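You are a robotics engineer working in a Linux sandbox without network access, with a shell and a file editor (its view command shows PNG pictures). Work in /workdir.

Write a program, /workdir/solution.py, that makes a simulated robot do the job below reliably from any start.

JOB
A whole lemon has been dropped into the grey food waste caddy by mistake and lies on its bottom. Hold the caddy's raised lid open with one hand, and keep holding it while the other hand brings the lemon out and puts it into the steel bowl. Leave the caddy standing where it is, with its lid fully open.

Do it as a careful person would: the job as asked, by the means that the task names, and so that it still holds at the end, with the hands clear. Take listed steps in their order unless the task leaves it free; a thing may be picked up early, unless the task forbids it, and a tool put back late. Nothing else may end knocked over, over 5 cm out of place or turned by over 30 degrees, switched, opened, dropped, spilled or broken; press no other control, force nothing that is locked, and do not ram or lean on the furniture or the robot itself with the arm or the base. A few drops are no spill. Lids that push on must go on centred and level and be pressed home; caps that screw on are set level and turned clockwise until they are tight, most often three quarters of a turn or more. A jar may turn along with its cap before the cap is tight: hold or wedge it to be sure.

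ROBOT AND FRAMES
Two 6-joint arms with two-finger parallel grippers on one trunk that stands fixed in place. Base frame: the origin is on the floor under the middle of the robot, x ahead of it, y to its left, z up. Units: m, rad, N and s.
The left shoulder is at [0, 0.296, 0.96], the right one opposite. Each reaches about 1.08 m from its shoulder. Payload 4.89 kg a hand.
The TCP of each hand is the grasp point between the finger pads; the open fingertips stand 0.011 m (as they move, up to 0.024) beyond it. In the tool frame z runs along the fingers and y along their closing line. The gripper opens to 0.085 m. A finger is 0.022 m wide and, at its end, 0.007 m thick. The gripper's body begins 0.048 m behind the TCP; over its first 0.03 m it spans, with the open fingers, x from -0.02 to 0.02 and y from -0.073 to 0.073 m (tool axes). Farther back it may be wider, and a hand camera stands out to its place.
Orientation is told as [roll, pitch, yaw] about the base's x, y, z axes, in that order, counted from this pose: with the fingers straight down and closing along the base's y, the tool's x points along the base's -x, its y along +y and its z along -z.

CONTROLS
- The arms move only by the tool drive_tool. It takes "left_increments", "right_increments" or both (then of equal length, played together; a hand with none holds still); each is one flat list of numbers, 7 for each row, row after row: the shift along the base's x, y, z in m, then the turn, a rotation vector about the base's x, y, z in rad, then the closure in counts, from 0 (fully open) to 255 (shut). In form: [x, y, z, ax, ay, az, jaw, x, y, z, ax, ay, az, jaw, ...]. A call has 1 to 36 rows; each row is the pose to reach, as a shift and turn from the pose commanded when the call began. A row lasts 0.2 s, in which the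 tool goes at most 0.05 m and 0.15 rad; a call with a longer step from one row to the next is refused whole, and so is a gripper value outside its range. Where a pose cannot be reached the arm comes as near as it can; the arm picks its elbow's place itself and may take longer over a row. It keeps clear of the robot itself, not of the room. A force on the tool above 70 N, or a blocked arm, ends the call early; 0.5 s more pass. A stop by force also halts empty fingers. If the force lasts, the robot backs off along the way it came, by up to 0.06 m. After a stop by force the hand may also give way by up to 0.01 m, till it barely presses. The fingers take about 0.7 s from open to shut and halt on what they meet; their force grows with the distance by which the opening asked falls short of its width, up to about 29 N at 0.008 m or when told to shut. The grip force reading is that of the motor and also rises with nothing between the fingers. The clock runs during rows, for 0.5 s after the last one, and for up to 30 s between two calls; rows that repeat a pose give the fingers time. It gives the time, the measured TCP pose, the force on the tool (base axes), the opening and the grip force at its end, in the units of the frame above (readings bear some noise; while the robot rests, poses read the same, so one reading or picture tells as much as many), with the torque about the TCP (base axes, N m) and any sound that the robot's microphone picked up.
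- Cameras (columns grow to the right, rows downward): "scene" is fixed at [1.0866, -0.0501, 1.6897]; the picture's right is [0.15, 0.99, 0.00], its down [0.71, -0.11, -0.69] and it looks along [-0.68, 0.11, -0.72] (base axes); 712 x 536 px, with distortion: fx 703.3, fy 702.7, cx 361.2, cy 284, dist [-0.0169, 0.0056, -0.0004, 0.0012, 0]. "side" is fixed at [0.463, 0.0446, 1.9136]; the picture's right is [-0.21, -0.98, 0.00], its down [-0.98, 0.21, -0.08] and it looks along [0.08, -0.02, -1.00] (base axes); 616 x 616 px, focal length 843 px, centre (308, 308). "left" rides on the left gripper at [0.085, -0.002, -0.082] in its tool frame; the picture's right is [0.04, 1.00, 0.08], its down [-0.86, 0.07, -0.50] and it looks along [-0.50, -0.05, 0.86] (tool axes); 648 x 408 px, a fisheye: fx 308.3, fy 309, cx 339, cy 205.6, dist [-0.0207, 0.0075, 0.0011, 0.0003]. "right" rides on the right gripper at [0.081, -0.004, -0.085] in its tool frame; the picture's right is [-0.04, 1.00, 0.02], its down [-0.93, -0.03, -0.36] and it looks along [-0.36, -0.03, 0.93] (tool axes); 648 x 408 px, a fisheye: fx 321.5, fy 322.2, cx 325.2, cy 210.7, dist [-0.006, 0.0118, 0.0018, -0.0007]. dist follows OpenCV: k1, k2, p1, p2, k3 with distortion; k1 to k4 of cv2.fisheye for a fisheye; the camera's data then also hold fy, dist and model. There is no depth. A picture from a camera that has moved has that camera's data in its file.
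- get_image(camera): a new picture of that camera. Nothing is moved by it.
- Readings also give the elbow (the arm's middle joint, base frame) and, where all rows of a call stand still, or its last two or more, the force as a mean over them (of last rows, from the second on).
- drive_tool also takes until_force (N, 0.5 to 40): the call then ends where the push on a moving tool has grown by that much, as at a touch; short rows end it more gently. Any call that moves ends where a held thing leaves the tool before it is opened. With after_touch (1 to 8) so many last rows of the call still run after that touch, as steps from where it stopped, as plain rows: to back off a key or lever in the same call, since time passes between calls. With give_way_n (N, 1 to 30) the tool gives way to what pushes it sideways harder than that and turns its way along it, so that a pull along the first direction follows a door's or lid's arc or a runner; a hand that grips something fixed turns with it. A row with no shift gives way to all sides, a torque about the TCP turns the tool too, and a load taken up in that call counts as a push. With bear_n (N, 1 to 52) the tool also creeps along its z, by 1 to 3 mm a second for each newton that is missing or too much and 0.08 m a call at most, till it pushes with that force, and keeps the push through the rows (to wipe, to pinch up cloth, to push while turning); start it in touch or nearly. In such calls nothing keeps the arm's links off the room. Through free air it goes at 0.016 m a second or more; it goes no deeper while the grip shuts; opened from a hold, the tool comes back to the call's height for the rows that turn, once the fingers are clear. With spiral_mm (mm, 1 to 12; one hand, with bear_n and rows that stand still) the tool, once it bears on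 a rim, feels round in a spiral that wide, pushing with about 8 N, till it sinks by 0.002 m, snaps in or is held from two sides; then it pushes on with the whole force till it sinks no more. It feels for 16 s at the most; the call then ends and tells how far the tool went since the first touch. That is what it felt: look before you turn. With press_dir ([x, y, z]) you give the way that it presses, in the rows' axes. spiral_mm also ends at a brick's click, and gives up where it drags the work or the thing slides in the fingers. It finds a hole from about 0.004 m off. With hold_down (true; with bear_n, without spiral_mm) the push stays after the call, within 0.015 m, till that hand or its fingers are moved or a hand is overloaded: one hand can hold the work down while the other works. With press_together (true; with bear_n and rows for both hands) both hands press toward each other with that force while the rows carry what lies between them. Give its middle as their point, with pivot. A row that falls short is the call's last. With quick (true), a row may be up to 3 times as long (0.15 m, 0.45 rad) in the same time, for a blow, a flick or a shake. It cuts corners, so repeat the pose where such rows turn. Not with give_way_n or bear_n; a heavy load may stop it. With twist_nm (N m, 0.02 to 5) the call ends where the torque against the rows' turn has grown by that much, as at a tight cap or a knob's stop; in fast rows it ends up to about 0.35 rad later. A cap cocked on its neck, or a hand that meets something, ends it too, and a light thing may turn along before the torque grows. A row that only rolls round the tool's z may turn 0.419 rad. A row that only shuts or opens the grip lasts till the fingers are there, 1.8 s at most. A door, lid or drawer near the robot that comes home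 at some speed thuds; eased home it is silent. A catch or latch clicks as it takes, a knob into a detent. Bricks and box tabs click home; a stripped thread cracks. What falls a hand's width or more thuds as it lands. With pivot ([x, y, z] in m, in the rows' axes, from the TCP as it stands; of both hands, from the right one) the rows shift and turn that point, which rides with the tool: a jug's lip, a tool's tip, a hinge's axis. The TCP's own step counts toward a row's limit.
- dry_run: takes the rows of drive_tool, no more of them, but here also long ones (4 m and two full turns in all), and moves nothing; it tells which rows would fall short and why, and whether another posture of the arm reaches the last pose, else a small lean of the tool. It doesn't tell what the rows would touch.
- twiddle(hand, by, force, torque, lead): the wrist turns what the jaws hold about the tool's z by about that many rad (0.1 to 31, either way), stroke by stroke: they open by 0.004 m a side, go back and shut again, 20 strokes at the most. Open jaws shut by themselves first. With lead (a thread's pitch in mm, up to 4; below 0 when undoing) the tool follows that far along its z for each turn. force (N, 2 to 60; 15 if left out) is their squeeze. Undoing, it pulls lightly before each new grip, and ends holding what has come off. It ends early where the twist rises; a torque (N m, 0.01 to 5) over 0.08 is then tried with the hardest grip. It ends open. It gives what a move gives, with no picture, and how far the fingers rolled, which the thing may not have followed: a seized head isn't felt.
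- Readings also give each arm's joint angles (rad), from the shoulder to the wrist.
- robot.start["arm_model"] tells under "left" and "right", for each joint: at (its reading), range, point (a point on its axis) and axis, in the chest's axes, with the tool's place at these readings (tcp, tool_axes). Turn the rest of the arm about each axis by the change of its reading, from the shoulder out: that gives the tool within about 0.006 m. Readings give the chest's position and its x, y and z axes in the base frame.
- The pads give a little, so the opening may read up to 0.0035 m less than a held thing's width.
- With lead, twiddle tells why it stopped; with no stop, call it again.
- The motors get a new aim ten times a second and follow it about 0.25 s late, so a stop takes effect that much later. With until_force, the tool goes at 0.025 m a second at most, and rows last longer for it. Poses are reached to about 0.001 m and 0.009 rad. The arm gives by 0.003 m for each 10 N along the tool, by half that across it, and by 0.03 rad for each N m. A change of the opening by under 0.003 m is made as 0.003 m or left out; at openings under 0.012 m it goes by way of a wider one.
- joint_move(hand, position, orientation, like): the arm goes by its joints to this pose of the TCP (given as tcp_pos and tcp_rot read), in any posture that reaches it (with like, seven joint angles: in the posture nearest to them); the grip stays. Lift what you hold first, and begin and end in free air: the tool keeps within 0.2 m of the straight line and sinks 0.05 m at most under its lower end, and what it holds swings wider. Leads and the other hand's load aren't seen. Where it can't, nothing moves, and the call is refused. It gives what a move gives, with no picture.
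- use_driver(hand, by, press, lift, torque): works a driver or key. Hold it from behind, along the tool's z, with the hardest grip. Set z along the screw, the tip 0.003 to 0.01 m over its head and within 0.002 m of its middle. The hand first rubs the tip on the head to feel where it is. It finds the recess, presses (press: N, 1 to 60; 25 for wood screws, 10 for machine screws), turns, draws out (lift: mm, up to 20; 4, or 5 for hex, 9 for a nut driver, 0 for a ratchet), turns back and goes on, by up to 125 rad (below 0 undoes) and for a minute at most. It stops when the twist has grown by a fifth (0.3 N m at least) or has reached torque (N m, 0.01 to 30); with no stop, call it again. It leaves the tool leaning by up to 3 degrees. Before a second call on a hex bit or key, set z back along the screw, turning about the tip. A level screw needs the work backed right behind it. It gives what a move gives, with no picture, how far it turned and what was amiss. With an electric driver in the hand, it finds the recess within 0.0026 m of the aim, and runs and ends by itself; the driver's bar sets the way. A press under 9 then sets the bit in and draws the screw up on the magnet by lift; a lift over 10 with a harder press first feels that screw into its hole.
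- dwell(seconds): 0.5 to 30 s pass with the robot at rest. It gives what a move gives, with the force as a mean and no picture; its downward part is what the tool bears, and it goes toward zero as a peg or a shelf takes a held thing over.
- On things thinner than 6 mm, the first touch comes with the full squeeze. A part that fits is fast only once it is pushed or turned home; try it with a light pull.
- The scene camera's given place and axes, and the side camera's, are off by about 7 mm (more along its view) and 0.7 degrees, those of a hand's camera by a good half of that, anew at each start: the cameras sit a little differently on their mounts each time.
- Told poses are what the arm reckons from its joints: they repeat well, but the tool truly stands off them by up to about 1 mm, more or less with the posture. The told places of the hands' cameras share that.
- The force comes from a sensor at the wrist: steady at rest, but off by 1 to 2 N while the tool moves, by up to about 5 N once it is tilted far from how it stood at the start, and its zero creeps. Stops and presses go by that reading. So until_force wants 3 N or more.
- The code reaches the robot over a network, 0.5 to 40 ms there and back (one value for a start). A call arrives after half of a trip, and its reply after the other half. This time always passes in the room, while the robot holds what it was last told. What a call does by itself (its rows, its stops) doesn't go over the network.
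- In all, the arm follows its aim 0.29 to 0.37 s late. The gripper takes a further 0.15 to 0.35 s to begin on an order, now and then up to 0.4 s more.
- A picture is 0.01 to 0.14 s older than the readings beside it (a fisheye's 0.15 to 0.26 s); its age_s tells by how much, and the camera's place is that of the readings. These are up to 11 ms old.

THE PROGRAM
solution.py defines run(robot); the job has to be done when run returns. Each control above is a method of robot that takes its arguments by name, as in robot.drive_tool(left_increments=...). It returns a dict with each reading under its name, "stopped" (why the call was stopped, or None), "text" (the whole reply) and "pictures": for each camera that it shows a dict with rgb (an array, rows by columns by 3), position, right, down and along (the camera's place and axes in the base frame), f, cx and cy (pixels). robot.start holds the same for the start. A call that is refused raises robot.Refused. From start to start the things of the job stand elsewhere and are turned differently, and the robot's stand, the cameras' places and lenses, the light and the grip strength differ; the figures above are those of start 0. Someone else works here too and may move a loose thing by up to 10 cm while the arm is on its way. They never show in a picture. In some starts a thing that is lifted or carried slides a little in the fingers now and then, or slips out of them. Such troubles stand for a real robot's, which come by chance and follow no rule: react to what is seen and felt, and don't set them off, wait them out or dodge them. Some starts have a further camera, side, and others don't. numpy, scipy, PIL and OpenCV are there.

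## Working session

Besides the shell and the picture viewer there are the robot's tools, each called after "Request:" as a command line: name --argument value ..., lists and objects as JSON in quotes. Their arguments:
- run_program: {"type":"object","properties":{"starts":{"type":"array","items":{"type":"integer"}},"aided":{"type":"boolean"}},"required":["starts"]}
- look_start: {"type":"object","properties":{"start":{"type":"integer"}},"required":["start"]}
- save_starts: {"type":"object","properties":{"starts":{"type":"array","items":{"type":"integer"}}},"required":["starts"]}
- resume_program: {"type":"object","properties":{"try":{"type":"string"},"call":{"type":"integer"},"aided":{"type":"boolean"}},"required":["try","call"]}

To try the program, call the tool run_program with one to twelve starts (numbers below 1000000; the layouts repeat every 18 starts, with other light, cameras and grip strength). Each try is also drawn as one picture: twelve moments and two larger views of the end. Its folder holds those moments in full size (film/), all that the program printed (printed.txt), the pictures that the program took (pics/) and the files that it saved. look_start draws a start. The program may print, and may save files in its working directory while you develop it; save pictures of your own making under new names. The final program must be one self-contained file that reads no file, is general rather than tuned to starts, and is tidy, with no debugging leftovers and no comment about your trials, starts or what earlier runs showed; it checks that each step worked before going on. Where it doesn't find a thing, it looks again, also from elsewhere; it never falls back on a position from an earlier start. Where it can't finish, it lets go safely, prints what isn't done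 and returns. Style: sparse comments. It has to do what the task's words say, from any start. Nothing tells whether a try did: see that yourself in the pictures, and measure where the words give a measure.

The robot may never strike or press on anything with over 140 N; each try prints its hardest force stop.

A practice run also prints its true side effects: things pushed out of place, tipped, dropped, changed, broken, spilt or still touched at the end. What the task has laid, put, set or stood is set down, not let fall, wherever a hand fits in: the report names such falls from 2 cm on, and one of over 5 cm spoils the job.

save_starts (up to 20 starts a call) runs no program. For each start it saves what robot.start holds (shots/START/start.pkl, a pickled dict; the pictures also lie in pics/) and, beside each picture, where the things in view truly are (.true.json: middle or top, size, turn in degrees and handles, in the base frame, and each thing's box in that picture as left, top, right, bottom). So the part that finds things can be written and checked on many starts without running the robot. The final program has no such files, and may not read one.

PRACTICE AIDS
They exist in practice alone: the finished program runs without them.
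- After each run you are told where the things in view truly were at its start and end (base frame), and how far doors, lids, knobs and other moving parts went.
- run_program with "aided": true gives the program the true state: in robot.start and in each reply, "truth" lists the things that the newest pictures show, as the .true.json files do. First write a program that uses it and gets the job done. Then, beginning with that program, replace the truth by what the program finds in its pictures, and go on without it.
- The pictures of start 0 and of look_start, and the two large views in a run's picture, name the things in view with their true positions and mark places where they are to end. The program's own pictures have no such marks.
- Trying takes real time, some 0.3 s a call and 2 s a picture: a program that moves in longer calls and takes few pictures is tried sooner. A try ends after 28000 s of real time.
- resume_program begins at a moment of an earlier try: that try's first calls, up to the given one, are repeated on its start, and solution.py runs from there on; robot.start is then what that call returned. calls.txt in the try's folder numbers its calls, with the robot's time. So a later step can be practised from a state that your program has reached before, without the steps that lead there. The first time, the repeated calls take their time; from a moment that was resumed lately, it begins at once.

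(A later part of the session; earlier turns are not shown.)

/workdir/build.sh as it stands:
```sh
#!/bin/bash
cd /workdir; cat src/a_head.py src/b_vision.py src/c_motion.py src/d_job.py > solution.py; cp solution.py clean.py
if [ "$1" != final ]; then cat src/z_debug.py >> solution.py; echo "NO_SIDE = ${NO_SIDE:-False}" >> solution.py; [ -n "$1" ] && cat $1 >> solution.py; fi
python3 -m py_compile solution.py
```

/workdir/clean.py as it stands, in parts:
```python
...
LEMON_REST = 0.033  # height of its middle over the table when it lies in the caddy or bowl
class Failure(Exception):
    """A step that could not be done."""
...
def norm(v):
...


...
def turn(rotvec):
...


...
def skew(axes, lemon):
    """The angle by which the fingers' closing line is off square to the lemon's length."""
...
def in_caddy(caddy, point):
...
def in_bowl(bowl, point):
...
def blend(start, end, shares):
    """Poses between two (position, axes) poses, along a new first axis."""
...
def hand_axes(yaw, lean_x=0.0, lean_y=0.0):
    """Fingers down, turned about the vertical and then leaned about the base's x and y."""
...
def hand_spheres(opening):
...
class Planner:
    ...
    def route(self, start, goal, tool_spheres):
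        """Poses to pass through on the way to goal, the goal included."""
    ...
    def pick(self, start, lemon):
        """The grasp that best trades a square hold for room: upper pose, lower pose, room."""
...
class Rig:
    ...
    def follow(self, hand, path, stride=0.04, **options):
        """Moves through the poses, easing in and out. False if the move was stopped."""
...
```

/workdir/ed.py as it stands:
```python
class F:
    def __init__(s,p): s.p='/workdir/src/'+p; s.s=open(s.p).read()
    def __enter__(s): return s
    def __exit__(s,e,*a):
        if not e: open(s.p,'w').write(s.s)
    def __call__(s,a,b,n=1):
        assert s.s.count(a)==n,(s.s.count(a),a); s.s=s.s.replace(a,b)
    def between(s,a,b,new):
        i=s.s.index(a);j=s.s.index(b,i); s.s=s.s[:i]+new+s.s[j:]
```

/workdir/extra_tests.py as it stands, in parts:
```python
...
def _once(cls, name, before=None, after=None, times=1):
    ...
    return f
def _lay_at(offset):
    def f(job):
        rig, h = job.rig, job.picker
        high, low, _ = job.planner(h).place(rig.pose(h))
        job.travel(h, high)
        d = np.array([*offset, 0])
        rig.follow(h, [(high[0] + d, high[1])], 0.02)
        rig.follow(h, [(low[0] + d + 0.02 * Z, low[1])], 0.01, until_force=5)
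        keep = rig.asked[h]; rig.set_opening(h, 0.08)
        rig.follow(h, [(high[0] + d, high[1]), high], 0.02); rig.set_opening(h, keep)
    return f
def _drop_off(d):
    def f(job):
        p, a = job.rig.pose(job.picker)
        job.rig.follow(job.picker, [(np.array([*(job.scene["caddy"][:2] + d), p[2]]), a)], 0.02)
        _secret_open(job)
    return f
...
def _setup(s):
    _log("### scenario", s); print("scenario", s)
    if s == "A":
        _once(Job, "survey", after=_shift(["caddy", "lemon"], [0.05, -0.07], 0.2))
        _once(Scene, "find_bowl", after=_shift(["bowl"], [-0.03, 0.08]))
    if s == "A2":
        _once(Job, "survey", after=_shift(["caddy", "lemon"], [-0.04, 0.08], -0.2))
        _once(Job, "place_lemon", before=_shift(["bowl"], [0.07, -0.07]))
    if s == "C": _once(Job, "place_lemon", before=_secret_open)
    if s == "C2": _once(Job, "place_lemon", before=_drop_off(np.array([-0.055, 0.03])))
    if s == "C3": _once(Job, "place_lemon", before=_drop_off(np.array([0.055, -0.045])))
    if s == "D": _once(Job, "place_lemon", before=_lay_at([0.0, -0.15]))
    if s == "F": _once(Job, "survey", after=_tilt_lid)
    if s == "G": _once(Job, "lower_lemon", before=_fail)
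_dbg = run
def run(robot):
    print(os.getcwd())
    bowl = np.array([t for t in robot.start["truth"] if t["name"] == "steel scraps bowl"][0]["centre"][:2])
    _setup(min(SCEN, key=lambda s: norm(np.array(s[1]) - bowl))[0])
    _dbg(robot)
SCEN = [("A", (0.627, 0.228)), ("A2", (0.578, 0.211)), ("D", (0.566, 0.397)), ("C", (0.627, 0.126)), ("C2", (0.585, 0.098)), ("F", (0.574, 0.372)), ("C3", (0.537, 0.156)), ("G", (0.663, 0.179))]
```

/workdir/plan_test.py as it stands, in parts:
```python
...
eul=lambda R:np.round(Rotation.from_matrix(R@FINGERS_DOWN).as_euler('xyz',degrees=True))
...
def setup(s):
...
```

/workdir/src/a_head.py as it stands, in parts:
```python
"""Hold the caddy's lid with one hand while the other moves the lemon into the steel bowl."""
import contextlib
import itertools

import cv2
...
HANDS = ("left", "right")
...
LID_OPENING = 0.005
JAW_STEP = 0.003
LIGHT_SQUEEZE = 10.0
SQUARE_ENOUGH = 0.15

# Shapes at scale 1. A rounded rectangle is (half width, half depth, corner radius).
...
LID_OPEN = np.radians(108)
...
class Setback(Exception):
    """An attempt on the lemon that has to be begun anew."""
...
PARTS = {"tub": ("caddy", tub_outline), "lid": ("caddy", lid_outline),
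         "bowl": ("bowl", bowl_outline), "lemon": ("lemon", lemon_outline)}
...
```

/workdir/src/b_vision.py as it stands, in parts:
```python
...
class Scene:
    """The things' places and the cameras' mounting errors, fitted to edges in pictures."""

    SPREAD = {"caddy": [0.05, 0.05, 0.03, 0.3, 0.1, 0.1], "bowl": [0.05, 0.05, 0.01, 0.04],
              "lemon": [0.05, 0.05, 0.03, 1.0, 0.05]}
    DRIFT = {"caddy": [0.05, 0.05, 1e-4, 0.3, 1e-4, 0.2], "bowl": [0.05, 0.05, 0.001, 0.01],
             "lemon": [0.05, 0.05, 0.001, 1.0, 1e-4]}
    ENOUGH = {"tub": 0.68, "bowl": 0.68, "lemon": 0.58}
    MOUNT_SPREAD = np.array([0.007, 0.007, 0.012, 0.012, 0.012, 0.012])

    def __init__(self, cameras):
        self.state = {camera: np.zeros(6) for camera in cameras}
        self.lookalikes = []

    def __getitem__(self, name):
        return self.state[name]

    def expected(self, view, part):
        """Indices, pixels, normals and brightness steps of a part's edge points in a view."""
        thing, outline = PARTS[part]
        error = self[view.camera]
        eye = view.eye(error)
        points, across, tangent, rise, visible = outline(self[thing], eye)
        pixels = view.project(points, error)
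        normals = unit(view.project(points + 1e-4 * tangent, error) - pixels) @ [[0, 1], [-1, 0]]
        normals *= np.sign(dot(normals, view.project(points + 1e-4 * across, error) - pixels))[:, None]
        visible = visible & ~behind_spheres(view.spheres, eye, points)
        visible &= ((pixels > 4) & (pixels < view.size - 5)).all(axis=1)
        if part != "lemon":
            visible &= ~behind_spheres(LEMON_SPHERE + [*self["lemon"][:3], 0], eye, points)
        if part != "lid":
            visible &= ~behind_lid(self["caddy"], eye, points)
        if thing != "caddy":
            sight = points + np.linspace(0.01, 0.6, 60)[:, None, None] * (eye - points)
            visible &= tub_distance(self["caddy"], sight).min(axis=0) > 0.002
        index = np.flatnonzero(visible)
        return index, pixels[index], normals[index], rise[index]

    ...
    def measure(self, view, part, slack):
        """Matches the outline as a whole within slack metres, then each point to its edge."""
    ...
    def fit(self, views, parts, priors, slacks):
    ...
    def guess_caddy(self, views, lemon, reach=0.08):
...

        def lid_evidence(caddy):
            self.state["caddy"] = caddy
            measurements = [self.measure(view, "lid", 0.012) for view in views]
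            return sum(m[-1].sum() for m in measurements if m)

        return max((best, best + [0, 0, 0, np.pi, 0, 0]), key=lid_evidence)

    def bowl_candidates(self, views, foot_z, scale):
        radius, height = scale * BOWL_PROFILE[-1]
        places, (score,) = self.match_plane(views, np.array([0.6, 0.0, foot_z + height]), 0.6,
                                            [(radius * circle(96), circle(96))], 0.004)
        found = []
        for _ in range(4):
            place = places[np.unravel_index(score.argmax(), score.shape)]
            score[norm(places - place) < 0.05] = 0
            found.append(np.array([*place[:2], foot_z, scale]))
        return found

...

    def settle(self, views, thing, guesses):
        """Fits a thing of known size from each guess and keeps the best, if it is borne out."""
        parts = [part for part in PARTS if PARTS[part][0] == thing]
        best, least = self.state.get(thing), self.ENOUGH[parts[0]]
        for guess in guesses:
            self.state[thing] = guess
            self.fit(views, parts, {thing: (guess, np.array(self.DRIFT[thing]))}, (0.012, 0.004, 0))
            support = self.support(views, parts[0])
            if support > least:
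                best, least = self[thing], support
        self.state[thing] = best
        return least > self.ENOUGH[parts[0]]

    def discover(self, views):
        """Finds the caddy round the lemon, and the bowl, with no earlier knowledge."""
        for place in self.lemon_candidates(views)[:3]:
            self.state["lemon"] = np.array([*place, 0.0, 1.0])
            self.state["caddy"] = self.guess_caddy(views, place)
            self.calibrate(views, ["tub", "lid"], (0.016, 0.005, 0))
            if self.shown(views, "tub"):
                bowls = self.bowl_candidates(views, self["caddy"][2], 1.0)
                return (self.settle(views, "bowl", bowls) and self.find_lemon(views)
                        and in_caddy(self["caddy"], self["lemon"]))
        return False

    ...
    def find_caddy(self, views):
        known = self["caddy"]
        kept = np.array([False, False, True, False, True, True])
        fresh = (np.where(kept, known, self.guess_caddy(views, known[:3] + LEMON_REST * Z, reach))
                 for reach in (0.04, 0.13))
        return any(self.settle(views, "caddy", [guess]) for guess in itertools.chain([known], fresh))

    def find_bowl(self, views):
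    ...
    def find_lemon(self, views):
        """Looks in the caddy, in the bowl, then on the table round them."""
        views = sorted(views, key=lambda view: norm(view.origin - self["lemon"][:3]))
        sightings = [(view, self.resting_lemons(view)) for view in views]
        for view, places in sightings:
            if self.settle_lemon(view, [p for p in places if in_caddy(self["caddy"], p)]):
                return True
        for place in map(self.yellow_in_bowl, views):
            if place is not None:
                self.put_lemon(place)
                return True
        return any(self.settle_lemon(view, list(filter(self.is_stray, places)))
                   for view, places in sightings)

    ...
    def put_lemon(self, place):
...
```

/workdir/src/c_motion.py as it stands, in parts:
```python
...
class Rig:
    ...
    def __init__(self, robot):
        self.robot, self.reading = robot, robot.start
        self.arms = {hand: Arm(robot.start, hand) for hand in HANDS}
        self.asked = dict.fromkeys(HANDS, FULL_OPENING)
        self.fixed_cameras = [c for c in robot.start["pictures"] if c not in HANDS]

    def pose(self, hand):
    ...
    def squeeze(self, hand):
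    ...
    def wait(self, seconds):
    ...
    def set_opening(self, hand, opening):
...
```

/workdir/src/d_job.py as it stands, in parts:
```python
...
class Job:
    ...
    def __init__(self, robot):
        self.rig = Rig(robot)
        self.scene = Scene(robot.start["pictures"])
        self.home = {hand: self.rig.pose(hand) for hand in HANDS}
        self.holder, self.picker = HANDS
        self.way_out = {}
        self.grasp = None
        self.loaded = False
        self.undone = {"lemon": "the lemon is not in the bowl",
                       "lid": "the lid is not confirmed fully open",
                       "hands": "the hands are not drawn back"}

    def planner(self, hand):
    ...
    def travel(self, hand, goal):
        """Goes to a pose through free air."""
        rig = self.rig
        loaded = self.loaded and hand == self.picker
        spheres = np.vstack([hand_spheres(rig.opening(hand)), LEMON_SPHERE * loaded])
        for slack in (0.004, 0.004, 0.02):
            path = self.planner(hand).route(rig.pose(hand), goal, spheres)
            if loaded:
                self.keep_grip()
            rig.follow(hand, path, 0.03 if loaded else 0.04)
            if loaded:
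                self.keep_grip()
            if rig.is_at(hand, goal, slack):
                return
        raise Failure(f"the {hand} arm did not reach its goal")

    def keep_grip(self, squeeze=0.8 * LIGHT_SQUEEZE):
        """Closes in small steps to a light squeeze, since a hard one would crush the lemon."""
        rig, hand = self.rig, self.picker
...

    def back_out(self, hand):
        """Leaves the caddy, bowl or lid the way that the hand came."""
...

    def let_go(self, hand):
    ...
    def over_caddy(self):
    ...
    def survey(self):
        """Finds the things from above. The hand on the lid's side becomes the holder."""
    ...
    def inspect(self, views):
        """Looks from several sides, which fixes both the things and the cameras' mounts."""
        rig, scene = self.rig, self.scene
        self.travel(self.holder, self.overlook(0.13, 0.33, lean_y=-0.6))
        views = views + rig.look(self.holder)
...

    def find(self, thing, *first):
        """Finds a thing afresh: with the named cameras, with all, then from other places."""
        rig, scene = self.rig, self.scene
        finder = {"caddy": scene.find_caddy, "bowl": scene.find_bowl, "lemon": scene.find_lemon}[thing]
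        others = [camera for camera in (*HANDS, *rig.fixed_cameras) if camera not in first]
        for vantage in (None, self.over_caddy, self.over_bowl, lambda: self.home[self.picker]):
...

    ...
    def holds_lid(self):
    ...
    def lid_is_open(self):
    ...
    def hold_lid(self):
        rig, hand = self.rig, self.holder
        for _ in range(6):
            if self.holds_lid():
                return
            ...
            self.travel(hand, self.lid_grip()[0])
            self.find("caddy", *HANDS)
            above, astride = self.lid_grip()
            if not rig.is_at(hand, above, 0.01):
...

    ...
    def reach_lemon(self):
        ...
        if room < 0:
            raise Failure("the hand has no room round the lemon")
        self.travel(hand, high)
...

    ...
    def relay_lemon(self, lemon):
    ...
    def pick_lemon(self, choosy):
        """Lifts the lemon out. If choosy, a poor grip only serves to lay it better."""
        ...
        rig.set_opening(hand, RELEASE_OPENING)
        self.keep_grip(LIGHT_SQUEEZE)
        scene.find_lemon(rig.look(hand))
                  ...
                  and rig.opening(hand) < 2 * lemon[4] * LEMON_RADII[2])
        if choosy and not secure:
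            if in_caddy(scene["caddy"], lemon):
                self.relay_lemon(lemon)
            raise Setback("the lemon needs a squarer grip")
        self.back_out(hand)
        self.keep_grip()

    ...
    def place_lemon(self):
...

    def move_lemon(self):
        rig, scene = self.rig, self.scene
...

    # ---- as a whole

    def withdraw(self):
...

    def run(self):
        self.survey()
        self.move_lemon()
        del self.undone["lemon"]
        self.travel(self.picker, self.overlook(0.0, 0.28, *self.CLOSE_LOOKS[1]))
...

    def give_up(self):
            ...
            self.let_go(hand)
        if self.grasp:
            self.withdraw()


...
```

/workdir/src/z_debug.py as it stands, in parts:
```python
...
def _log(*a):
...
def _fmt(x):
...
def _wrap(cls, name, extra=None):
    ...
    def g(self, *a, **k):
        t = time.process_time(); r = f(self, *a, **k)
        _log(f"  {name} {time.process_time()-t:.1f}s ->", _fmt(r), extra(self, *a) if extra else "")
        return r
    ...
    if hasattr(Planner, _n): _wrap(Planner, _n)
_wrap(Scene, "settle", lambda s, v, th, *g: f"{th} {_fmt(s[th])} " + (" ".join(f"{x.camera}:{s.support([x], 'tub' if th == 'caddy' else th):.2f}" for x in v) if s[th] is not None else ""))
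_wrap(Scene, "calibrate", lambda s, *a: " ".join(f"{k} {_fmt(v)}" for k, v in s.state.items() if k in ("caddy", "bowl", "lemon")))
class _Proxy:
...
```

```bash
cd /workdir && cat > /tmp/e.py <<'E'
import sys; sys.path.insert(0,'/workdir')
from ed import F
with F('a_head.py') as f:
    f('''JAW_STEP = 0.003
LIGHT_SQUEEZE = 10.0
''','''JAW_STEP = 0.003
JAW_STIFFNESS = 3400.0
LEAST_SQUEEZE, AIMED_SQUEEZE = 12.0, 18.0
''')
with F('b_vision.py') as f:
    f('''ENOUGH = {"tub": 0.68, "bowl"''','''ENOUGH = {"tub": 0.68, "lid": 0.5, "bowl"''')
    f.between('''        def lid_evidence(caddy):''','''    def bowl_candidates''','''        def lid_evidence(caddy):
            trial = self.supposing("caddy", caddy)
            measurements = [trial.measure(view, "lid", 0.012) for view in views]
            return sum(m[-1].sum() for m in measurements if m)

        return max((best, best + [0, 0, 0, np.pi, 0, 0]), key=lid_evidence)

''')
    f('''    def expected(self, view, part):''','''    def supposing(self, thing, values):
        trial = copy.copy(self)
        trial.state = {**self.state, thing: values}
        return trial

    def expected(self, view, part):''')
    f.between('    def settle(self, views, thing, guesses):','    def discover(','''    def settle(self, views, part, guesses):
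        """Fits a part's thing from each guess and keeps the best, if the pictures bear it out."""
        thing = PARTS[part][0]
        parts = [name for name in PARTS if PARTS[name][0] == thing]
        best = self.ENOUGH[part]
        for guess in guesses:
            trial = self.supposing(thing, guess)
            trial.fit(views, parts, {thing: (guess, np.array(self.DRIFT[thing]))}, (0.012, 0.004, 0))
            support = trial.support(views, part)
            if support > best:
                self.state[thing], best = trial[thing], support
        return best > self.ENOUGH[part]

''')
    f('''        return any(self.settle(views, "caddy", [guess]) for guess in itertools.chain([known], fresh))
''','''        return any(self.settle(views, "tub", [guess]) for guess in itertools.chain([known], fresh))

    def find_lid(self, views):
        guesses = (np.append(self["caddy"][:5], angle) for angle in np.arange(LID_OPEN, 1.2, -0.14))
        return self.find_caddy(views) and self.settle(views, "lid", guesses)
''')
with F('a_head.py') as f:
    f('import contextlib\n','import contextlib\nimport copy\n')
with F('d_job.py') as f:
    f.between('    def keep_grip(','    def back_out(','''    def keep_grip(self, least=LEAST_SQUEEZE):
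        """Closes in steps to a moderate squeeze, since a hard one would crush the lemon."""
        rig, hand = self.rig, self.picker
        rig.wait(0.5)
        while rig.squeeze(hand) < least and rig.asked[hand] > 0.04:
            step = max(JAW_STEP, (AIMED_SQUEEZE - rig.squeeze(hand)) / JAW_STIFFNESS)
            rig.set_opening(hand, rig.asked[hand] - step)
        self.loaded = rig.squeeze(hand) >= least
        if not self.loaded:
            raise Setback("the lemon is not in the fingers")
        self.scene.put_lemon(rig.pose(hand)[0])

''')
    f('self.keep_grip(LIGHT_SQUEEZE)','self.keep_grip(LEAST_SQUEEZE + 1)')
    f('''        finder = {"caddy": scene.find_caddy, "bowl": scene.find_bowl, "lemon": scene.find_lemon}[thing]
''','''        finder = getattr(self.scene, "find_" + thing)
''')
    f('''        rig, scene = self.rig, self.scene
        finder =''','''        rig = self.rig
        finder =''')
    f('''        for _ in range(6):
            if self.holds_lid():''','''        for attempt in range(6):
            if self.holds_lid():''')
    f('''            self.find("caddy", *HANDS)
            above, astride''','''            self.find("lid" if attempt else "caddy", *rig.cameras)
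            above, astride''')
    f('''            self.find("caddy", *HANDS)
            if self.lid_is_open():''','''            self.find("lid", *self.rig.cameras)
            if self.lid_is_open():''')
    f('''(*HANDS, *rig.fixed_cameras) if camera''','''rig.cameras if camera''')
with F('c_motion.py') as f:
    f('''        self.fixed_cameras = [c for c in robot.start["pictures"] if c not in HANDS]
''','''        self.cameras = list(robot.start["pictures"])
        self.fixed_cameras = [camera for camera in self.cameras if camera not in HANDS]
''')
E
python3 /tmp/e.py && ./build.sh
```

```text
(no output)
```

```bash
cd /workdir && cat > /tmp/e.py <<'E'
import sys; sys.path.insert(0,'/workdir')
from ed import F
with F('b_vision.py') as f:
    f('''        self.lookalikes = []
''','''        self.lookalikes = []
        self.lemon_lifted = False
''')
    f('"""Looks in the caddy, in the bowl, then on the table round them."""','"""Looks in the caddy and, once it has been lifted, in the bowl and on the table."""')
    f('''                return True
        for place in map(self.yellow_in_bowl, views):''','''                return True
        if not self.lemon_lifted:
            return False
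        for place in map(self.yellow_in_bowl, views):''')
with F('d_job.py') as f:
    f.between('    def move_lemon(self):','    # ---- as a whole','''    def lemon_is_in_bowl(self):
        """Lets the lemon come to rest and finds it, wherever it is."""
        rig, scene = self.rig, self.scene
        rig.wait(2.0)
        if scene.lemon_lifted:
            self.find("bowl", *HANDS)
        self.find("lemon", *(rig.cameras if scene.lemon_lifted else [self.picker]))
        return in_bowl(scene["bowl"], scene["lemon"])

    def move_lemon(self):
        for attempt in itertools.count():
            self.hold_lid()
            if self.lemon_is_in_bowl():
                return
            if attempt == 12:
                raise Failure("the lemon could not be brought over")
            try:
                self.pick_lemon(choosy=attempt < 8)
                self.place_lemon()
            except Setback as setback:
                print("Looking again:", setback)
                self.let_go(self.picker)

''')
    f('''            raise Failure("the hand has no room round the lemon")''','''            self.travel(hand, self.over_caddy())
            raise Setback("the hand has no room round the lemon")''')
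    f('''            raise Setback("the lemon needs a squarer grip")
''','''            raise Setback("the lemon needs a squarer grip")
        scene.lemon_lifted = True
''')
    f('''        if self.grasp:
            self.withdraw()''','''        if self.surveyed:
            self.withdraw()''')
    f('''        self.loaded = False
        self.undone''','''        self.surveyed = self.loaded = False
        self.undone''')
    f('''        self.survey()
''','''        self.survey()
        self.surveyed = True
''')
with F('z_debug.py') as f:
    f.between('_wrap(Scene, "settle"','_wrap(Scene, "calibrate"','''_wrap(Scene, "settle", lambda s, v, p, *g: f"{p} " + (_fmt(s[PARTS[p][0]]) + " " + " ".join(f"{x.camera}:{s.support([x], p):.2f}" for x in v) if PARTS[p][0] in s.state else ""))
_wrap(Scene, "yellow_in_bowl", lambda s, v: v.camera)
''')
    f('''        _log(f"  {name} {time''','''        if not (name == "settle" and a[2] == []): _log(f"  {name} {time''')
E
python3 /tmp/e.py && ./build.sh && cat > stray_test.py <<'E'
import os; os.environ['OMP_NUM_THREADS']='1'; os.environ['OPENBLAS_NUM_THREADS']='1'
from plan_test import *
from multiprocessing import Pool
def one(s):
    J,P=setup(s); rng=np.random.default_rng(s); out=[]
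    c,b=P.caddy,P.bowl; R=turn(c[3]*Z)
    start=P.place((c[:3]+.26*Z,hand_axes(1.2)))[0]
    n=0
    while n<4:
        loc=np.array([rng.uniform(-.13,.04),rng.uniform(.11,.6),LEMON_REST]); p=c[:3]+R@loc
        if norm((p-b[:3])[:2])<.1 or p[1]>b[1]+.14: continue
        n+=1
        lem=np.array([*p,rng.uniform(0,np.pi),1]); t=time.time()
        hi,lo,room=P.pick(start,lem)
        try: P.route(start,hi,hand_spheres(.075)); ok='route'
        except Failure: ok='NOROUTE'
        out.append(f"{s} loc {loc[:2]} dbowl {(p-b[:3])[:2]} yaw {np.degrees(lem[3]):.0f} room {room:.4f} skew {np.degrees(skew(lo[1],lem)):.0f} {eul(lo[1])} off {norm((lo[0]-p)[:2]):.3f} {ok} {time.time()-t:.0f}s")
    return '\n'.join(out)
with Pool(2) as p:
    for o in p.imap(one,[0,2,4,5,7,9]): print(o,flush=True)
E
python3 stray_test.py
```

```text
0 loc [-0.022  0.242] dbowl [ 0.012 -0.141] yaw 7 room -0.0012 skew 6 [  6. -22.  -1.] off 0.023 route 15s
0 loc [-0.127  0.509] dbowl [-0.083  0.129] yaw 164 room 0.0110 skew 3 [  1.  -7. -13.] off 0.000 route 2s
0 loc [0.009 0.111] dbowl [ 0.037 -0.273] yaw 154 room -0.0165 skew 57 [-10. -27. 101.] off 0.011 route 14s
0 loc [-0.124  0.468] dbowl [-0.081  0.088] yaw 32 room 0.0110 skew 50 [ -0. -19. -18.] off 0.000 route 12s
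2 loc [-0.086  0.256] dbowl [-0.031 -0.127] yaw 147 room 0.0097 skew 57 [ 10. -34.  19.] off 0.000 route 14s
2 loc [-0.006  0.202] dbowl [ 0.047 -0.184] yaw 10 room -0.0180 skew 8 [ -1. -18.   2.] off 0.019 route 13s
2 loc [-0.034  0.184] dbowl [ 0.018 -0.202] yaw 78 room -0.0086 skew 8 [ 17.  -2. -94.] off 0.012 route 15s
2 loc [-0.098  0.28 ] dbowl [-0.043 -0.104] yaw 92 room 0.0110 skew 40 [ -3. -37.  54.] off 0.001 route 16s
4 loc [0.03  0.361] dbowl [ 0.048 -0.117] yaw 176 room 0.0032 skew 48 [ 12. -29. -60.] off 0.000 route 9s
4 loc [-0.116  0.408] dbowl [-0.102 -0.087] yaw 68 room 0.0110 skew 4 [-2.  2. 64.] off 0.000 route 9s
4 loc [0.006 0.196] dbowl [ 0.043 -0.284] yaw 157 room -0.0114 skew 8 [ 10. -21. -19.] off 0.017 route 14s
4 loc [-0.049  0.321] dbowl [-0.026 -0.165] yaw 142 room 0.0110 skew 7 [  7. -27. -48.] off 0.006 route 4s
5 loc [-0.042  0.25 ] dbowl [-0.003 -0.106] yaw 10 room -0.0038 skew 32 [-18. -35. -13.] off 0.010 route 9s
5 loc [-0.122  0.134] dbowl [-0.095 -0.212] yaw 180 room 0.0110 skew 8 [-11. -21.  12.] off 0.006 route 13s
5 loc [-0.019  0.225] dbowl [ 0.018 -0.133] yaw 78 room -0.0138 skew 6 [ 18.   8. -93.] off 0.012 route 14s
5 loc [-0.119  0.443] dbowl [-0.058  0.094] yaw 157 room 0.0110 skew 9 [ -0. -26. -32.] off 0.000 route 2s
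7 loc [0.002 0.22 ] dbowl [ 0.075 -0.282] yaw 54 room -0.0254 skew 2 [-13. -15.  60.] off 0.015 route 15s
7 loc [0.019 0.113] dbowl [ 0.092 -0.389] yaw 148 room -0.0171 skew 54 [  1. -29.  94.] off 0.001 route 12s
7 loc [0.006 0.339] dbowl [ 0.077 -0.163] yaw 55 room 0.0080 skew 57 [ 16. -35. -75.] off 0.000 route 12s
7 loc [-0.083  0.235] dbowl [-0.01  -0.268] yaw 80 room 0.0110 skew 39 [ -4. -33.  43.] off 0.001 route 16s
9 loc [0.018 0.251] dbowl [ 0.017 -0.167] yaw 109 room -0.0181 skew 8 [ 19. -37. -74.] off 0.025 route 12s
9 loc [0.026 0.532] dbowl [0.053 0.112] yaw 165 room 0.0034 skew 57 [-14. -19.  50.] off 0.000 route 10s
9 loc [-0.125  0.324] dbowl [-0.118 -0.079] yaw 87 room 0.0110 skew 36 [ -3. -33.  53.] off 0.001 route 15s
9 loc [-0.119  0.113] dbowl [-0.133 -0.29 ] yaw 150 room 0.0110 skew 8 [ 11. -24. -27.] off 0.006 route 13s
```

```bash
cd /workdir && cat > /tmp/e.py <<'E'
import sys; sys.path.insert(0,'/workdir')
from ed import F
with F('d_job.py') as f:
    f('''        if choosy and not secure:
            if in_caddy(scene["caddy"], lemon):
                self.relay_lemon(lemon)
''','''        if choosy and not secure and in_caddy(scene["caddy"], lemon):
            self.relay_lemon(lemon)
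''')
s=open('/workdir/extra_tests.py').read()
i=s.index('def _lay_at'); j=s.index('def _drop_off')
s=s[:i]+'''def _lay_at(offset):
    def f(job):
        rig, h = job.rig, job.picker
        lem = np.array([*(job.scene["bowl"][:3] + [*offset, LEMON_REST]), 0.9, 1])
        high, low, room = job.planner(h).pick(rig.pose(h), lem)
        job.travel(h, high)
        rig.follow(h, [blend(low, high, 0.15)], 0.01, until_force=5)
        keep = rig.asked[h]; rig.set_opening(h, 0.08)
        rig.follow(h, [high], 0.02); rig.set_opening(h, keep)
    return f
'''+s[j:]
s=s.replace('_lay_at([0.0, -0.15]))','_lay_at([-0.05, -0.13]))\n    if s == "D2": _once(Job, "place_lemon", before=_lay_at([-0.03, 0.14]))\n    if s == "E": _once(Job, "lower_lemon", before=_secret_open)')
s=s[:s.index('_dbg = run')]+'''_dbg = run
def run(robot):
    _setup(SCEN[int(os.getcwd().split("start")[-1])])
    _dbg(robot)
SCEN = {20: "A", 22: "D", 23: "D2", 25: "F", 26: "C3", 28: "E", 29: "C2"}
'''
open('/workdir/extra_tests.py','w').write(s)
E
python3 /tmp/e.py && ./build.sh extra_tests.py && echo ok
```

```text
ok
```

Request:
run_program --starts '[20,22,23,25,26,28,29]' --aided true

```text
start 20: the program ran to its end; ended at 167 s after 84 calls; force stops 0; side effects: none; picture: runs/025_start20/film.png
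truly, at the start (base frame, m): food waste caddy lid middle [0.678, -0.018, 1.142], turned to 108.0 degrees (shut 0.0, open 108.0); lemon middle [0.674, -0.158, 0.875], turned -92.0 degrees; steel scraps bowl middle [0.627, 0.228, 0.878], turned 107.0 degrees
truly, at the end (base frame, m): food waste caddy lid middle [0.678, -0.015, 1.142], turned to 108.0 degrees (shut 0.0, open 108.0); lemon middle [0.642, 0.209, 0.876], turned -64.0 degrees; steel scraps bowl middle [0.628, 0.228, 0.878], turned 106.0 degrees
truly, parts that move: food waste caddy lid turns from 0 (shut) to 108 (open) degrees: 108 at the start, 107.1 to 108 on the way, 108 at the end; food waste caddy handle turns from -94 (shut) to 94 (open) degrees: -94 at the start, -94 to -94 on the way, -94 at the end
scenario A

start 22: the program ran to its end; ended at 277 s after 228 calls; force stops 0; side effects: none; picture: runs/025_start22/film.png
truly, at the start (base frame, m): food waste caddy lid middle [0.609, 0.044, 1.105], turned to 108.0 degrees (shut 0.0, open 108.0); lemon middle [0.624, -0.082, 0.866], turned -83.0 degrees; steel scraps bowl middle [0.566, 0.397, 0.869], turned 21.0 degrees; food waste caddy handle middle [0.614, 0.009, 0.983], turned to -94.0 degrees (shut -94.0, open 94.0); food waste caddy middle [0.624, -0.082, 0.925], turned 7.0 degrees
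truly, at the end (base frame, m): food waste caddy lid middle [0.609, 0.046, 1.105], turned to 108.0 degrees (shut 0.0, open 108.0); lemon middle [0.521, 0.258, 0.859], turned 32.0 degrees; steel scraps bowl middle [0.566, 0.397, 0.869], turned 21.0 degrees; food waste caddy handle middle [0.613, 0.01, 0.983], turned to -94.0 degrees (shut -94.0, open 94.0); food waste caddy middle [0.623, -0.08, 0.925], turned 6.0 degrees
truly, parts that move: food waste caddy lid turns from 0 (shut) to 108 (open) degrees: 108 at the start, 107.5 to 108 on the way, 108 at the end; food waste caddy handle turns from -94 (shut) to 94 (open) degrees: -94 at the start, -94 to -94 on the way, -94 at the end
scenario D
Looking again: the lemon is not in the fingers
Looking again: the lemon is not under the hand
Looking again: the lemon is not under the hand
Looking again: the lemon is not under the hand
Looking again: the lemon has moved
Looking again: the lemon has moved
Looking again: the lemon has moved
Looking again: the lemon has moved
Looking again: the lemon has moved
Looking again: the lemon is not under the hand
Looking again: the caddy has moved
Looking again: the lemon has moved
Stopped: the lemon could not be brought over
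Not done: the lemon is not in the bowl; the lid is not confirmed fully open

start 23: the program ran to its end; ended at 213 s after 112 calls; force stops 0; side effects: none; picture: runs/025_start23/film.png
truly, at the start (base frame, m): food waste caddy lid middle [0.654, -0.101, 1.131], turned to 108.0 degrees (shut 0.0, open 108.0); lemon middle [0.639, -0.233, 0.879], turned -97.0 degrees; steel scraps bowl middle [0.627, 0.126, 0.883], turned -88.0 degrees; food waste caddy handle middle [0.65, -0.138, 1.003], turned to -94.0 degrees (shut -94.0, open 94.0); food waste caddy middle [0.639, -0.233, 0.943], turned -7.0 degrees
truly, at the end (base frame, m): food waste caddy lid middle [0.654, -0.098, 1.131], turned to 108.0 degrees (shut 0.0, open 108.0); lemon middle [0.648, 0.111, 0.88], turned -38.0 degrees; steel scraps bowl middle [0.628, 0.125, 0.883], turned -88.0 degrees; food waste caddy handle middle [0.65, -0.135, 1.003], turned to -94.0 degrees (shut -94.0, open 94.0); food waste caddy middle [0.638, -0.229, 0.943], turned -7.0 degrees
truly, parts that move: food waste caddy lid turns from 0 (shut) to 108 (open) degrees: 108 at the start, 107.3 to 108 on the way, 108 at the end; food waste caddy handle turns from -94 (shut) to 94 (open) degrees: -94 at the start, -94 to -94 on the way, -94 at the end
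scenario D2
Looking again: the lemon is not in the fingers

start 25: the program ran to its end; ended at 186 s after 103 calls; force stops 0; side effects: none; picture: runs/025_start25/film.png
truly, at the start (base frame, m): food waste caddy lid middle [0.647, 0.009, 1.14], turned to 108.0 degrees (shut 0.0, open 108.0); lemon middle [0.649, -0.13, 0.875], turned -89.0 degrees; steel scraps bowl middle [0.574, 0.372, 0.878], turned -11.0 degrees; food waste caddy handle middle [0.647, -0.03, 1.006], turned to -94.0 degrees (shut -94.0, open 94.0); food waste caddy middle [0.649, -0.13, 0.943], turned 1.0 degrees
truly, at the end (base frame, m): food waste caddy lid middle [0.646, 0.014, 1.14], turned to 108.0 degrees (shut 0.0, open 108.0); lemon middle [0.585, 0.394, 0.875], turned -28.0 degrees; steel scraps bowl middle [0.574, 0.372, 0.878], turned -11.0 degrees; food waste caddy handle middle [0.647, -0.025, 1.006], turned to -94.0 degrees (shut -94.0, open 94.0); food waste caddy middle [0.65, -0.125, 0.943], turned 2.0 degrees
truly, parts that move: food waste caddy lid turns from 0 (shut) to 108 (open) degrees: 108 at the start, 91.7 to 108 on the way, 108 at the end; food waste caddy handle turns from -94 (shut) to 94 (open) degrees: -94 at the start, -94 to -94 on the way, -94 at the end
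scenario F

start 26: the program ran to its end; ended at 482 s after 234 calls; force stops 0; side effects: none; picture: runs/025_start26/film.png
truly, at the start (base frame, m): food waste caddy lid middle [0.618, -0.029, 1.104], turned to 108.0 degrees (shut 0.0, open 108.0); lemon middle [0.622, -0.15, 0.876], turned -88.0 degrees; steel scraps bowl middle [0.537, 0.156, 0.88], turned -78.0 degrees; food waste caddy handle middle [0.619, -0.063, 0.987], turned to -94.0 degrees (shut -94.0, open 94.0)
truly, at the end (base frame, m): food waste caddy lid middle [0.617, -0.027, 1.104], turned to 108.0 degrees (shut 0.0, open 108.0); lemon middle [0.557, 0.148, 0.874], turned -176.0 degrees; steel scraps bowl middle [0.537, 0.156, 0.88], turned -78.0 degrees; food waste caddy handle middle [0.619, -0.061, 0.987], turned to -94.0 degrees (shut -94.0, open 94.0)
truly, parts that move: food waste caddy lid turns from 0 (shut) to 108 (open) degrees: 108 at the start, 107.4 to 108 on the way, 108 at the end; food waste caddy handle turns from -94 (shut) to 94 (open) degrees: -94 at the start, -94 to -94 on the way, -94 at the end
scenario C3
Looking again: the lemon has moved
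Looking again: the lemon needs a squarer grip
Looking again: the lemon is not in the fingers
Looking again: the lemon needs a squarer grip
Looking again: the lemon needs a squarer grip
Looking again: the lemon needs a squarer grip
Looking again: the lemon needs a squarer grip
Looking again: the lemon needs a squarer grip

start 28: the program ran to its end; ended at 165 s after 64 calls; force stops 0; side effects: lemon was dropped, not set down; picture: runs/025_start28/film.png
truly, at the start (base frame, m): food waste caddy lid middle [0.616, -0.133, 1.101], turned to 108.0 degrees (shut 0.0, open 108.0); lemon middle [0.604, -0.257, 0.866], turned -96.0 degrees; steel scraps bowl middle [0.592, 0.238, 0.869], turned 141.0 degrees; food waste caddy handle middle [0.612, -0.168, 0.98], turned to -94.0 degrees (shut -94.0, open 94.0); food waste caddy middle [0.604, -0.257, 0.923], turned -6.0 degrees
truly, at the end (base frame, m): food waste caddy lid middle [0.616, -0.131, 1.101], turned to 108.0 degrees (shut 0.0, open 108.0); lemon middle [0.614, -0.248, 0.865], turned -100.0 degrees; steel scraps bowl middle [0.592, 0.238, 0.869], turned 141.0 degrees; food waste caddy handle middle [0.612, -0.166, 0.98], turned to -94.0 degrees (shut -94.0, open 94.0); food waste caddy middle [0.603, -0.255, 0.923], turned -6.0 degrees
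truly, parts that move: food waste caddy lid turns from 0 (shut) to 108 (open) degrees: 108 at the start, 107.4 to 108 on the way, 108 at the end; food waste caddy handle turns from -94 (shut) to 94 (open) degrees: -94 at the start, -94 to -94 on the way, -94 at the end
scenario E
Looking again: the lemon has moved
Stopped: no clear way for the arm was found
Not done: the lemon is not in the bowl; the lid is not confirmed fully open

start 29: the program ran to its end; ended at 275 s after 142 calls; force stops 0; side effects: none; picture: runs/025_start29/film.png
truly, at the start (base frame, m): food waste caddy lid middle [0.628, -0.019, 1.113], turned to 108.0 degrees (shut 0.0, open 108.0); lemon middle [0.633, -0.15, 0.863], turned -88.0 degrees; steel scraps bowl middle [0.568, 0.227, 0.867], turned 30.0 degrees; food waste caddy handle middle [0.629, -0.055, 0.986], turned to -94.0 degrees (shut -94.0, open 94.0); food waste caddy middle [0.633, -0.15, 0.926], turned 2.0 degrees
truly, at the end (base frame, m): food waste caddy lid middle [0.627, -0.015, 1.113], turned to 108.0 degrees (shut 0.0, open 108.0); lemon middle [0.579, 0.208, 0.863], turned 159.0 degrees; steel scraps bowl middle [0.568, 0.227, 0.867], turned 30.0 degrees; food waste caddy handle middle [0.629, -0.052, 0.986], turned to -94.0 degrees (shut -94.0, open 94.0); food waste caddy middle [0.633, -0.146, 0.926], turned 2.0 degrees
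truly, parts that move: food waste caddy lid turns from 0 (shut) to 108 (open) degrees: 108 at the start, 107 to 108 on the way, 108 at the end; food waste caddy handle turns from -94 (shut) to 94 (open) degrees: -94 at the start, -94 to -94 on the way, -94 at the end
scenario C2
Looking again: the lemon has moved
Looking again: the lemon is not in the fingers
Looking again: the lemon has moved
Looking again: the lemon needs a squarer grip
```

```bash
cd /workdir && grep -n "pick\|place\|route\|###" runs/025_start28/log.txt | tail -9 | cut -c1-220; grep -n "pick\|place\|route\|###" runs/019_start28/log.txt | tail -9 | cut -c1-220; echo; grep "relaying\|pick \|TRUE lemon\|True lemon" runs/025_start26/log.txt | grep -B2 "relaying\|pick " | cut -c1-150 | tail -48; echo; sed -n '/inject before/,$p' runs/025_start22/log.txt | grep "lemon\|pick " | cut -c1-150 | sed -n 5,32p
```

```text
41:  pick 10.1s -> (([0.6034, -0.2657, 1.0784] R[0, 7, -60]) ([0.6027, -0.2613, 0.8659] R[0, 7, -60]) 0.0110) 
42:  route 0.0s -> (([0.6034, -0.2657, 1.0784] R[0, 7, -60])) 
59:  pick 10.0s -> (([0.5917, -0.2691, 1.0784] R[-2, 6, -96]) ([0.5938, -0.2644, 0.8659] R[-2, 6, -96]) 0.0057) 
60:  route 0.0s -> (([0.5917, -0.2691, 1.0784] R[-2, 6, -96])) 
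87:  place 1.6s -> (([0.5517, 0.2892, 0.978] R[3, -1, -97]) ([0.5949, 0.2353, 0.8675] R[3, -1, -97]) 0.0106) 
88:  route 0.0s -> (([0.5917, -0.2691, 1.0784] R[-2, 6, -96])) 
91:### inject before lower_lemon
107:  route 0.0s -> (([0.4788, -0.2919, 1.2519] R[0, 0, 0])) 
109:  route 0.0s -> (([0.3585, 0.1473, 1.3136] R[0, 0, 0])) 
36:  pick 10.6s -> (([0.6031, -0.2659, 1.0782] R[0, 7, -60]) ([0.6028, -0.2615, 0.8656] R[0, 7, -60]) 0.0110) 
37:  route 0.0s -> (([0.6031, -0.2659, 1.0782] R[0, 7, -60])) 
45:  pick 11.0s -> (([0.5909, -0.273, 1.0782] R[-2, 6, -96]) ([0.5938, -0.2651, 0.8656] R[-2, 6, -96]) 0.0057) 
46:  route 0.0s -> (([0.5909, -0.273, 1.0782] R[-2, 6, -96])) 
84:  place 1.6s -> (([0.5528, 0.287, 0.9777] R[3, -1, -98]) ([0.5945, 0.2353, 0.8671] R[3, -1, -98]) 0.0106) 
85:  route 13.9s -> (([0.411, -0.1725, 1.0936] R[23, 19, -88]) ([0.5583, 0.2979, 0.9827] R[49, -8, -98]) ([0.5528, 0.287, 0.9777] R[3, -1, -98])) 
102:  route 4.2s -> (([0.5828, 0.2849, 0.978] R[42, -19, -85]) ([0.449, -0.1579, 1.1451] R[21, -33, -24]) ([0.5164, -0.2761, 1.1926] R[6, -29, -2])) 
108:  route 0.0s -> (([0.4788, -0.2919, 1.2519] R[0, 0, 0])) 
110:  route 0.0s -> (([0.3585, 0.1473, 1.3136] R[0, 0, 0])) 

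--
    TRUE lemon [0.625, -0.146, 0.876] -137.0 27 [0.83, 0.922]
  settle 0.1s -> True lemon [0.6223, -0.147, 0.8757, 3.7379, 1.0041] right:0.93
  pick 3.7s -> (([0.6241, -0.1547, 1.0831] R[0, 2, 43]) ([0.6238, -0.1487, 0.8756] R[0, 2, 43]) 0.0082) 
--
    TRUE lemon [0.648, -0.107, 0.873] 174.0 142 [0.827, 0.92]
  settle 0.1s -> True lemon [0.6447, -0.1071, 0.8757, 6.0279, 1.0041] right:0.93
  pick 8.7s -> (([0.6466, -0.1181, 1.0831] R[20, 19, -59]) ([0.6389, -0.1106, 0.8756] R[20, 19, -59]) 0.0030) 
--
    TRUE lemon [0.642, -0.107, 0.873] 171.0 143 [0.827, 0.92]
  settle 0.1s -> True lemon [0.6386, -0.1046, 0.8755, 6.1082, 1.0041] right:0.87
  relaying 2.8s -> (([0.624, -0.1478, 1.0831] R[3, 10, -44]) ([0.6239, -0.1477, 0.8794] R[3, 10, -44])) 
--
    TRUE lemon [0.621, -0.143, 0.873] -173.0 157 [0.83, 0.916]
  settle 0.1s -> True lemon [0.6178, -0.1438, 0.8757, 6.2845, 1.0041] right:0.93
  pick 7.9s -> (([0.6208, -0.1494, 1.0831] R[0, 9, -43]) ([0.6192, -0.1423, 0.8756] R[0, 9, -43]) 0.0110) 
--
    TRUE lemon [0.623, -0.142, 0.873] -174.0 157 [0.83, 0.916]
  settle 0.1s -> True lemon [0.6196, -0.1396, 0.8755, 6.3629, 1.0041] right:0.81
  relaying 3.9s -> (([0.6216, -0.1488, 1.0831] R[1, 9, -43]) ([0.6216, -0.1488, 0.8763] R[1, 9, -43])) 
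--
    TRUE lemon [0.625, -0.149, 0.873] -174.0 157 [0.83, 0.916]
  settle 0.1s -> True lemon [0.6218, -0.1488, 0.8757, 6.268, 1.0041] right:0.92
  pick 8.7s -> (([0.6238, -0.1551, 1.0831] R[0, 9, -50]) ([0.6227, -0.148, 0.8756] R[0, 9, -50]) 0.0104) 
--
    TRUE lemon [0.626, -0.148, 0.873] -174.0 157 [0.83, 0.916]
  settle 0.1s -> True lemon [0.6235, -0.1459, 0.8755, 6.331, 1.0041] right:0.81
  relaying 4.0s -> (([0.6213, -0.1486, 1.0831] R[0, 9, -50]) ([0.6213, -0.1486, 0.8768] R[0, 9, -50])) 
--
    TRUE lemon [0.624, -0.149, 0.873] -175.0 157 [0.83, 0.916]
  settle 0.1s -> True lemon [0.6209, -0.1488, 0.8757, 6.2641, 1.0041] right:0.93
  pick 8.5s -> (([0.625, -0.1547, 1.0831] R[0, 9, -50]) ([0.6219, -0.148, 0.8756] R[0, 9, -50]) 0.0104) 
--
    TRUE lemon [0.625, -0.148, 0.873] -175.0 157 [0.83, 0.916]
  settle 0.1s -> True lemon [0.6224, -0.1459, 0.8755, 6.303, 1.0041] right:0.79
  relaying 4.0s -> (([0.6216, -0.1488, 1.0831] R[0, 9, -50]) ([0.6216, -0.1488, 0.8768] R[0, 9, -50])) 
--
    TRUE lemon [0.624, -0.15, 0.873] -176.0 157 [0.83, 0.916]
  settle 0.1s -> True lemon [0.6213, -0.15, 0.8756, 6.2447, 1.0041] right:0.92
  pick 8.2s -> (([0.622, -0.1503, 1.0831] R[-1, 8, -50]) ([0.6223, -0.1491, 0.8756] R[-1, 8, -50]) 0.0101) 
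--
    TRUE lemon [0.626, -0.149, 0.873] -177.0 157 [0.83, 0.916]
  settle 0.1s -> True lemon [0.623, -0.1464, 0.8755, 6.2379, 1.0041] right:0.81
  relaying 4.0s -> (([0.6218, -0.1494, 1.0831] R[-1, 9, -51]) ([0.6218, -0.1494, 0.8758] R[-1, 9, -51])) 
--
    TRUE lemon [0.625, -0.15, 0.873] -178.0 157 [0.83, 0.916]
  settle 0.1s -> True lemon [0.6213, -0.1492, 0.8756, 6.1998, 1.0041] right:0.92
  pick 8.3s -> (([0.6222, -0.1527, 1.083] R[0, 9, -50]) ([0.6227, -0.1481, 0.8756] R[0, 9, -50]) 0.0104) 

    TRUE lemon [0.476, 0.283, 0.974] 30.0 21 [0.929, 1.018]
    TRUE lemon [0.508, 0.268, 0.878] 30.0 21 [0.833, 0.923]
    TRUE lemon [0.521, 0.258, 0.859] 32.0 40 [0.815, 0.903]
  settle 0.1s -> True lemon [0.5133, 0.2592, 0.8653, 3.5139, 0.9969] right:0.74
  pick 1.9s -> (([0.4811, 0.2797, 0.9773] R[-5, -28, 17]) ([0.513, 0.2602, 0.8653] R[-5, -28, 17]) 0.0110) 
  settle 0.1s -> True lemon [0.5133, 0.2608, 0.8653, 3.6257, 0.9969] right:0.72
  settle 0.1s -> True lemon [0.5128, 0.2605, 0.8653, 3.5381, 0.9969] right:0.72
  pick 1.9s -> (([0.4808, 0.2775, 0.9773] R[-5, -29, 18]) ([0.5125, 0.2613, 0.8653] R[-5, -29, 18]) 0.0110) 
  settle 0.1s -> True lemon [0.5134, 0.2593, 0.8653, 3.4714, 0.9969] right:0.70
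  settle 0.1s -> True lemon [0.5134, 0.2599, 0.8653, 3.6909, 0.9969] right:0.73
  pick 3.7s -> (([0.4908, 0.2898, 0.9773] R[-9, -28, 27]) ([0.5119, 0.2628, 0.8653] R[-9, -28, 27]) 0.0111) 
  settle 0.1s -> True lemon [0.5139, 0.2597, 0.8653, 3.4937, 0.9969] right:0.71
  settle 0.1s -> True lemon [0.5254, 0.2573, 0.8653, 3.6161, 0.9969] left:0.84
  pick 2.0s -> (([0.4788, 0.2761, 0.9773] R[-11, -27, 28]) ([0.5241, 0.2599, 0.8653] R[-11, -27, 28]) 0.0107) 
  settle 0.1s -> True lemon [0.5132, 0.2589, 0.8653, 3.5017, 0.9969] right:0.70
  settle 0.1s -> True lemon [0.5131, 0.2588, 0.8653, 3.6751, 0.9969] right:0.76
  pick 1.9s -> (([0.4917, 0.2874, 0.9773] R[-9, -28, 26]) ([0.5119, 0.2614, 0.8653] R[-9, -28, 26]) 0.0110) 
  settle 0.1s -> True lemon [0.5254, 0.2573, 0.8653, 3.619, 0.9969] left:0.84
  settle 0.1s -> True lemon [0.5254, 0.2572, 0.8653, 3.6143, 0.9969] left:0.84
  pick 2.0s -> (([0.4787, 0.2753, 0.9773] R[-11, -27, 27]) ([0.5242, 0.2595, 0.8653] R[-11, -27, 27]) 0.0107) 
  settle 0.1s -> True lemon [0.5131, 0.2589, 0.8653, 3.5186, 0.9969] right:0.74
  settle 0.1s -> True lemon [0.514, 0.2592, 0.8652, 3.7109, 0.9969] right:0.74
  pick 3.9s -> (([0.4931, 0.2882, 0.9773] R[-10, -27, 28]) ([0.5126, 0.2617, 0.8653] R[-10, -27, 28]) 0.0110) 
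  settle 0.1s -> True lemon [0.5255, 0.2572, 0.8653, 3.6319, 0.9969] left:0.85
  settle 0.1s -> True lemon [0.5255, 0.2572, 0.8653, 3.6195, 0.9969] left:0.84
  pick 10.1s -> (([0.4787, 0.2757, 0.9773] R[-11, -27, 28]) ([0.5242, 0.2598, 0.8653] R[-11, -27, 28]) 0.0107) 
  settle 0.1s -> True lemon [0.5136, 0.2591, 0.8653, 3.5181, 0.9969] right:0.74
  settle 0.1s -> True lemon [0.5132, 0.2589, 0.8653, 3.6441, 0.9969] right:0.76
```

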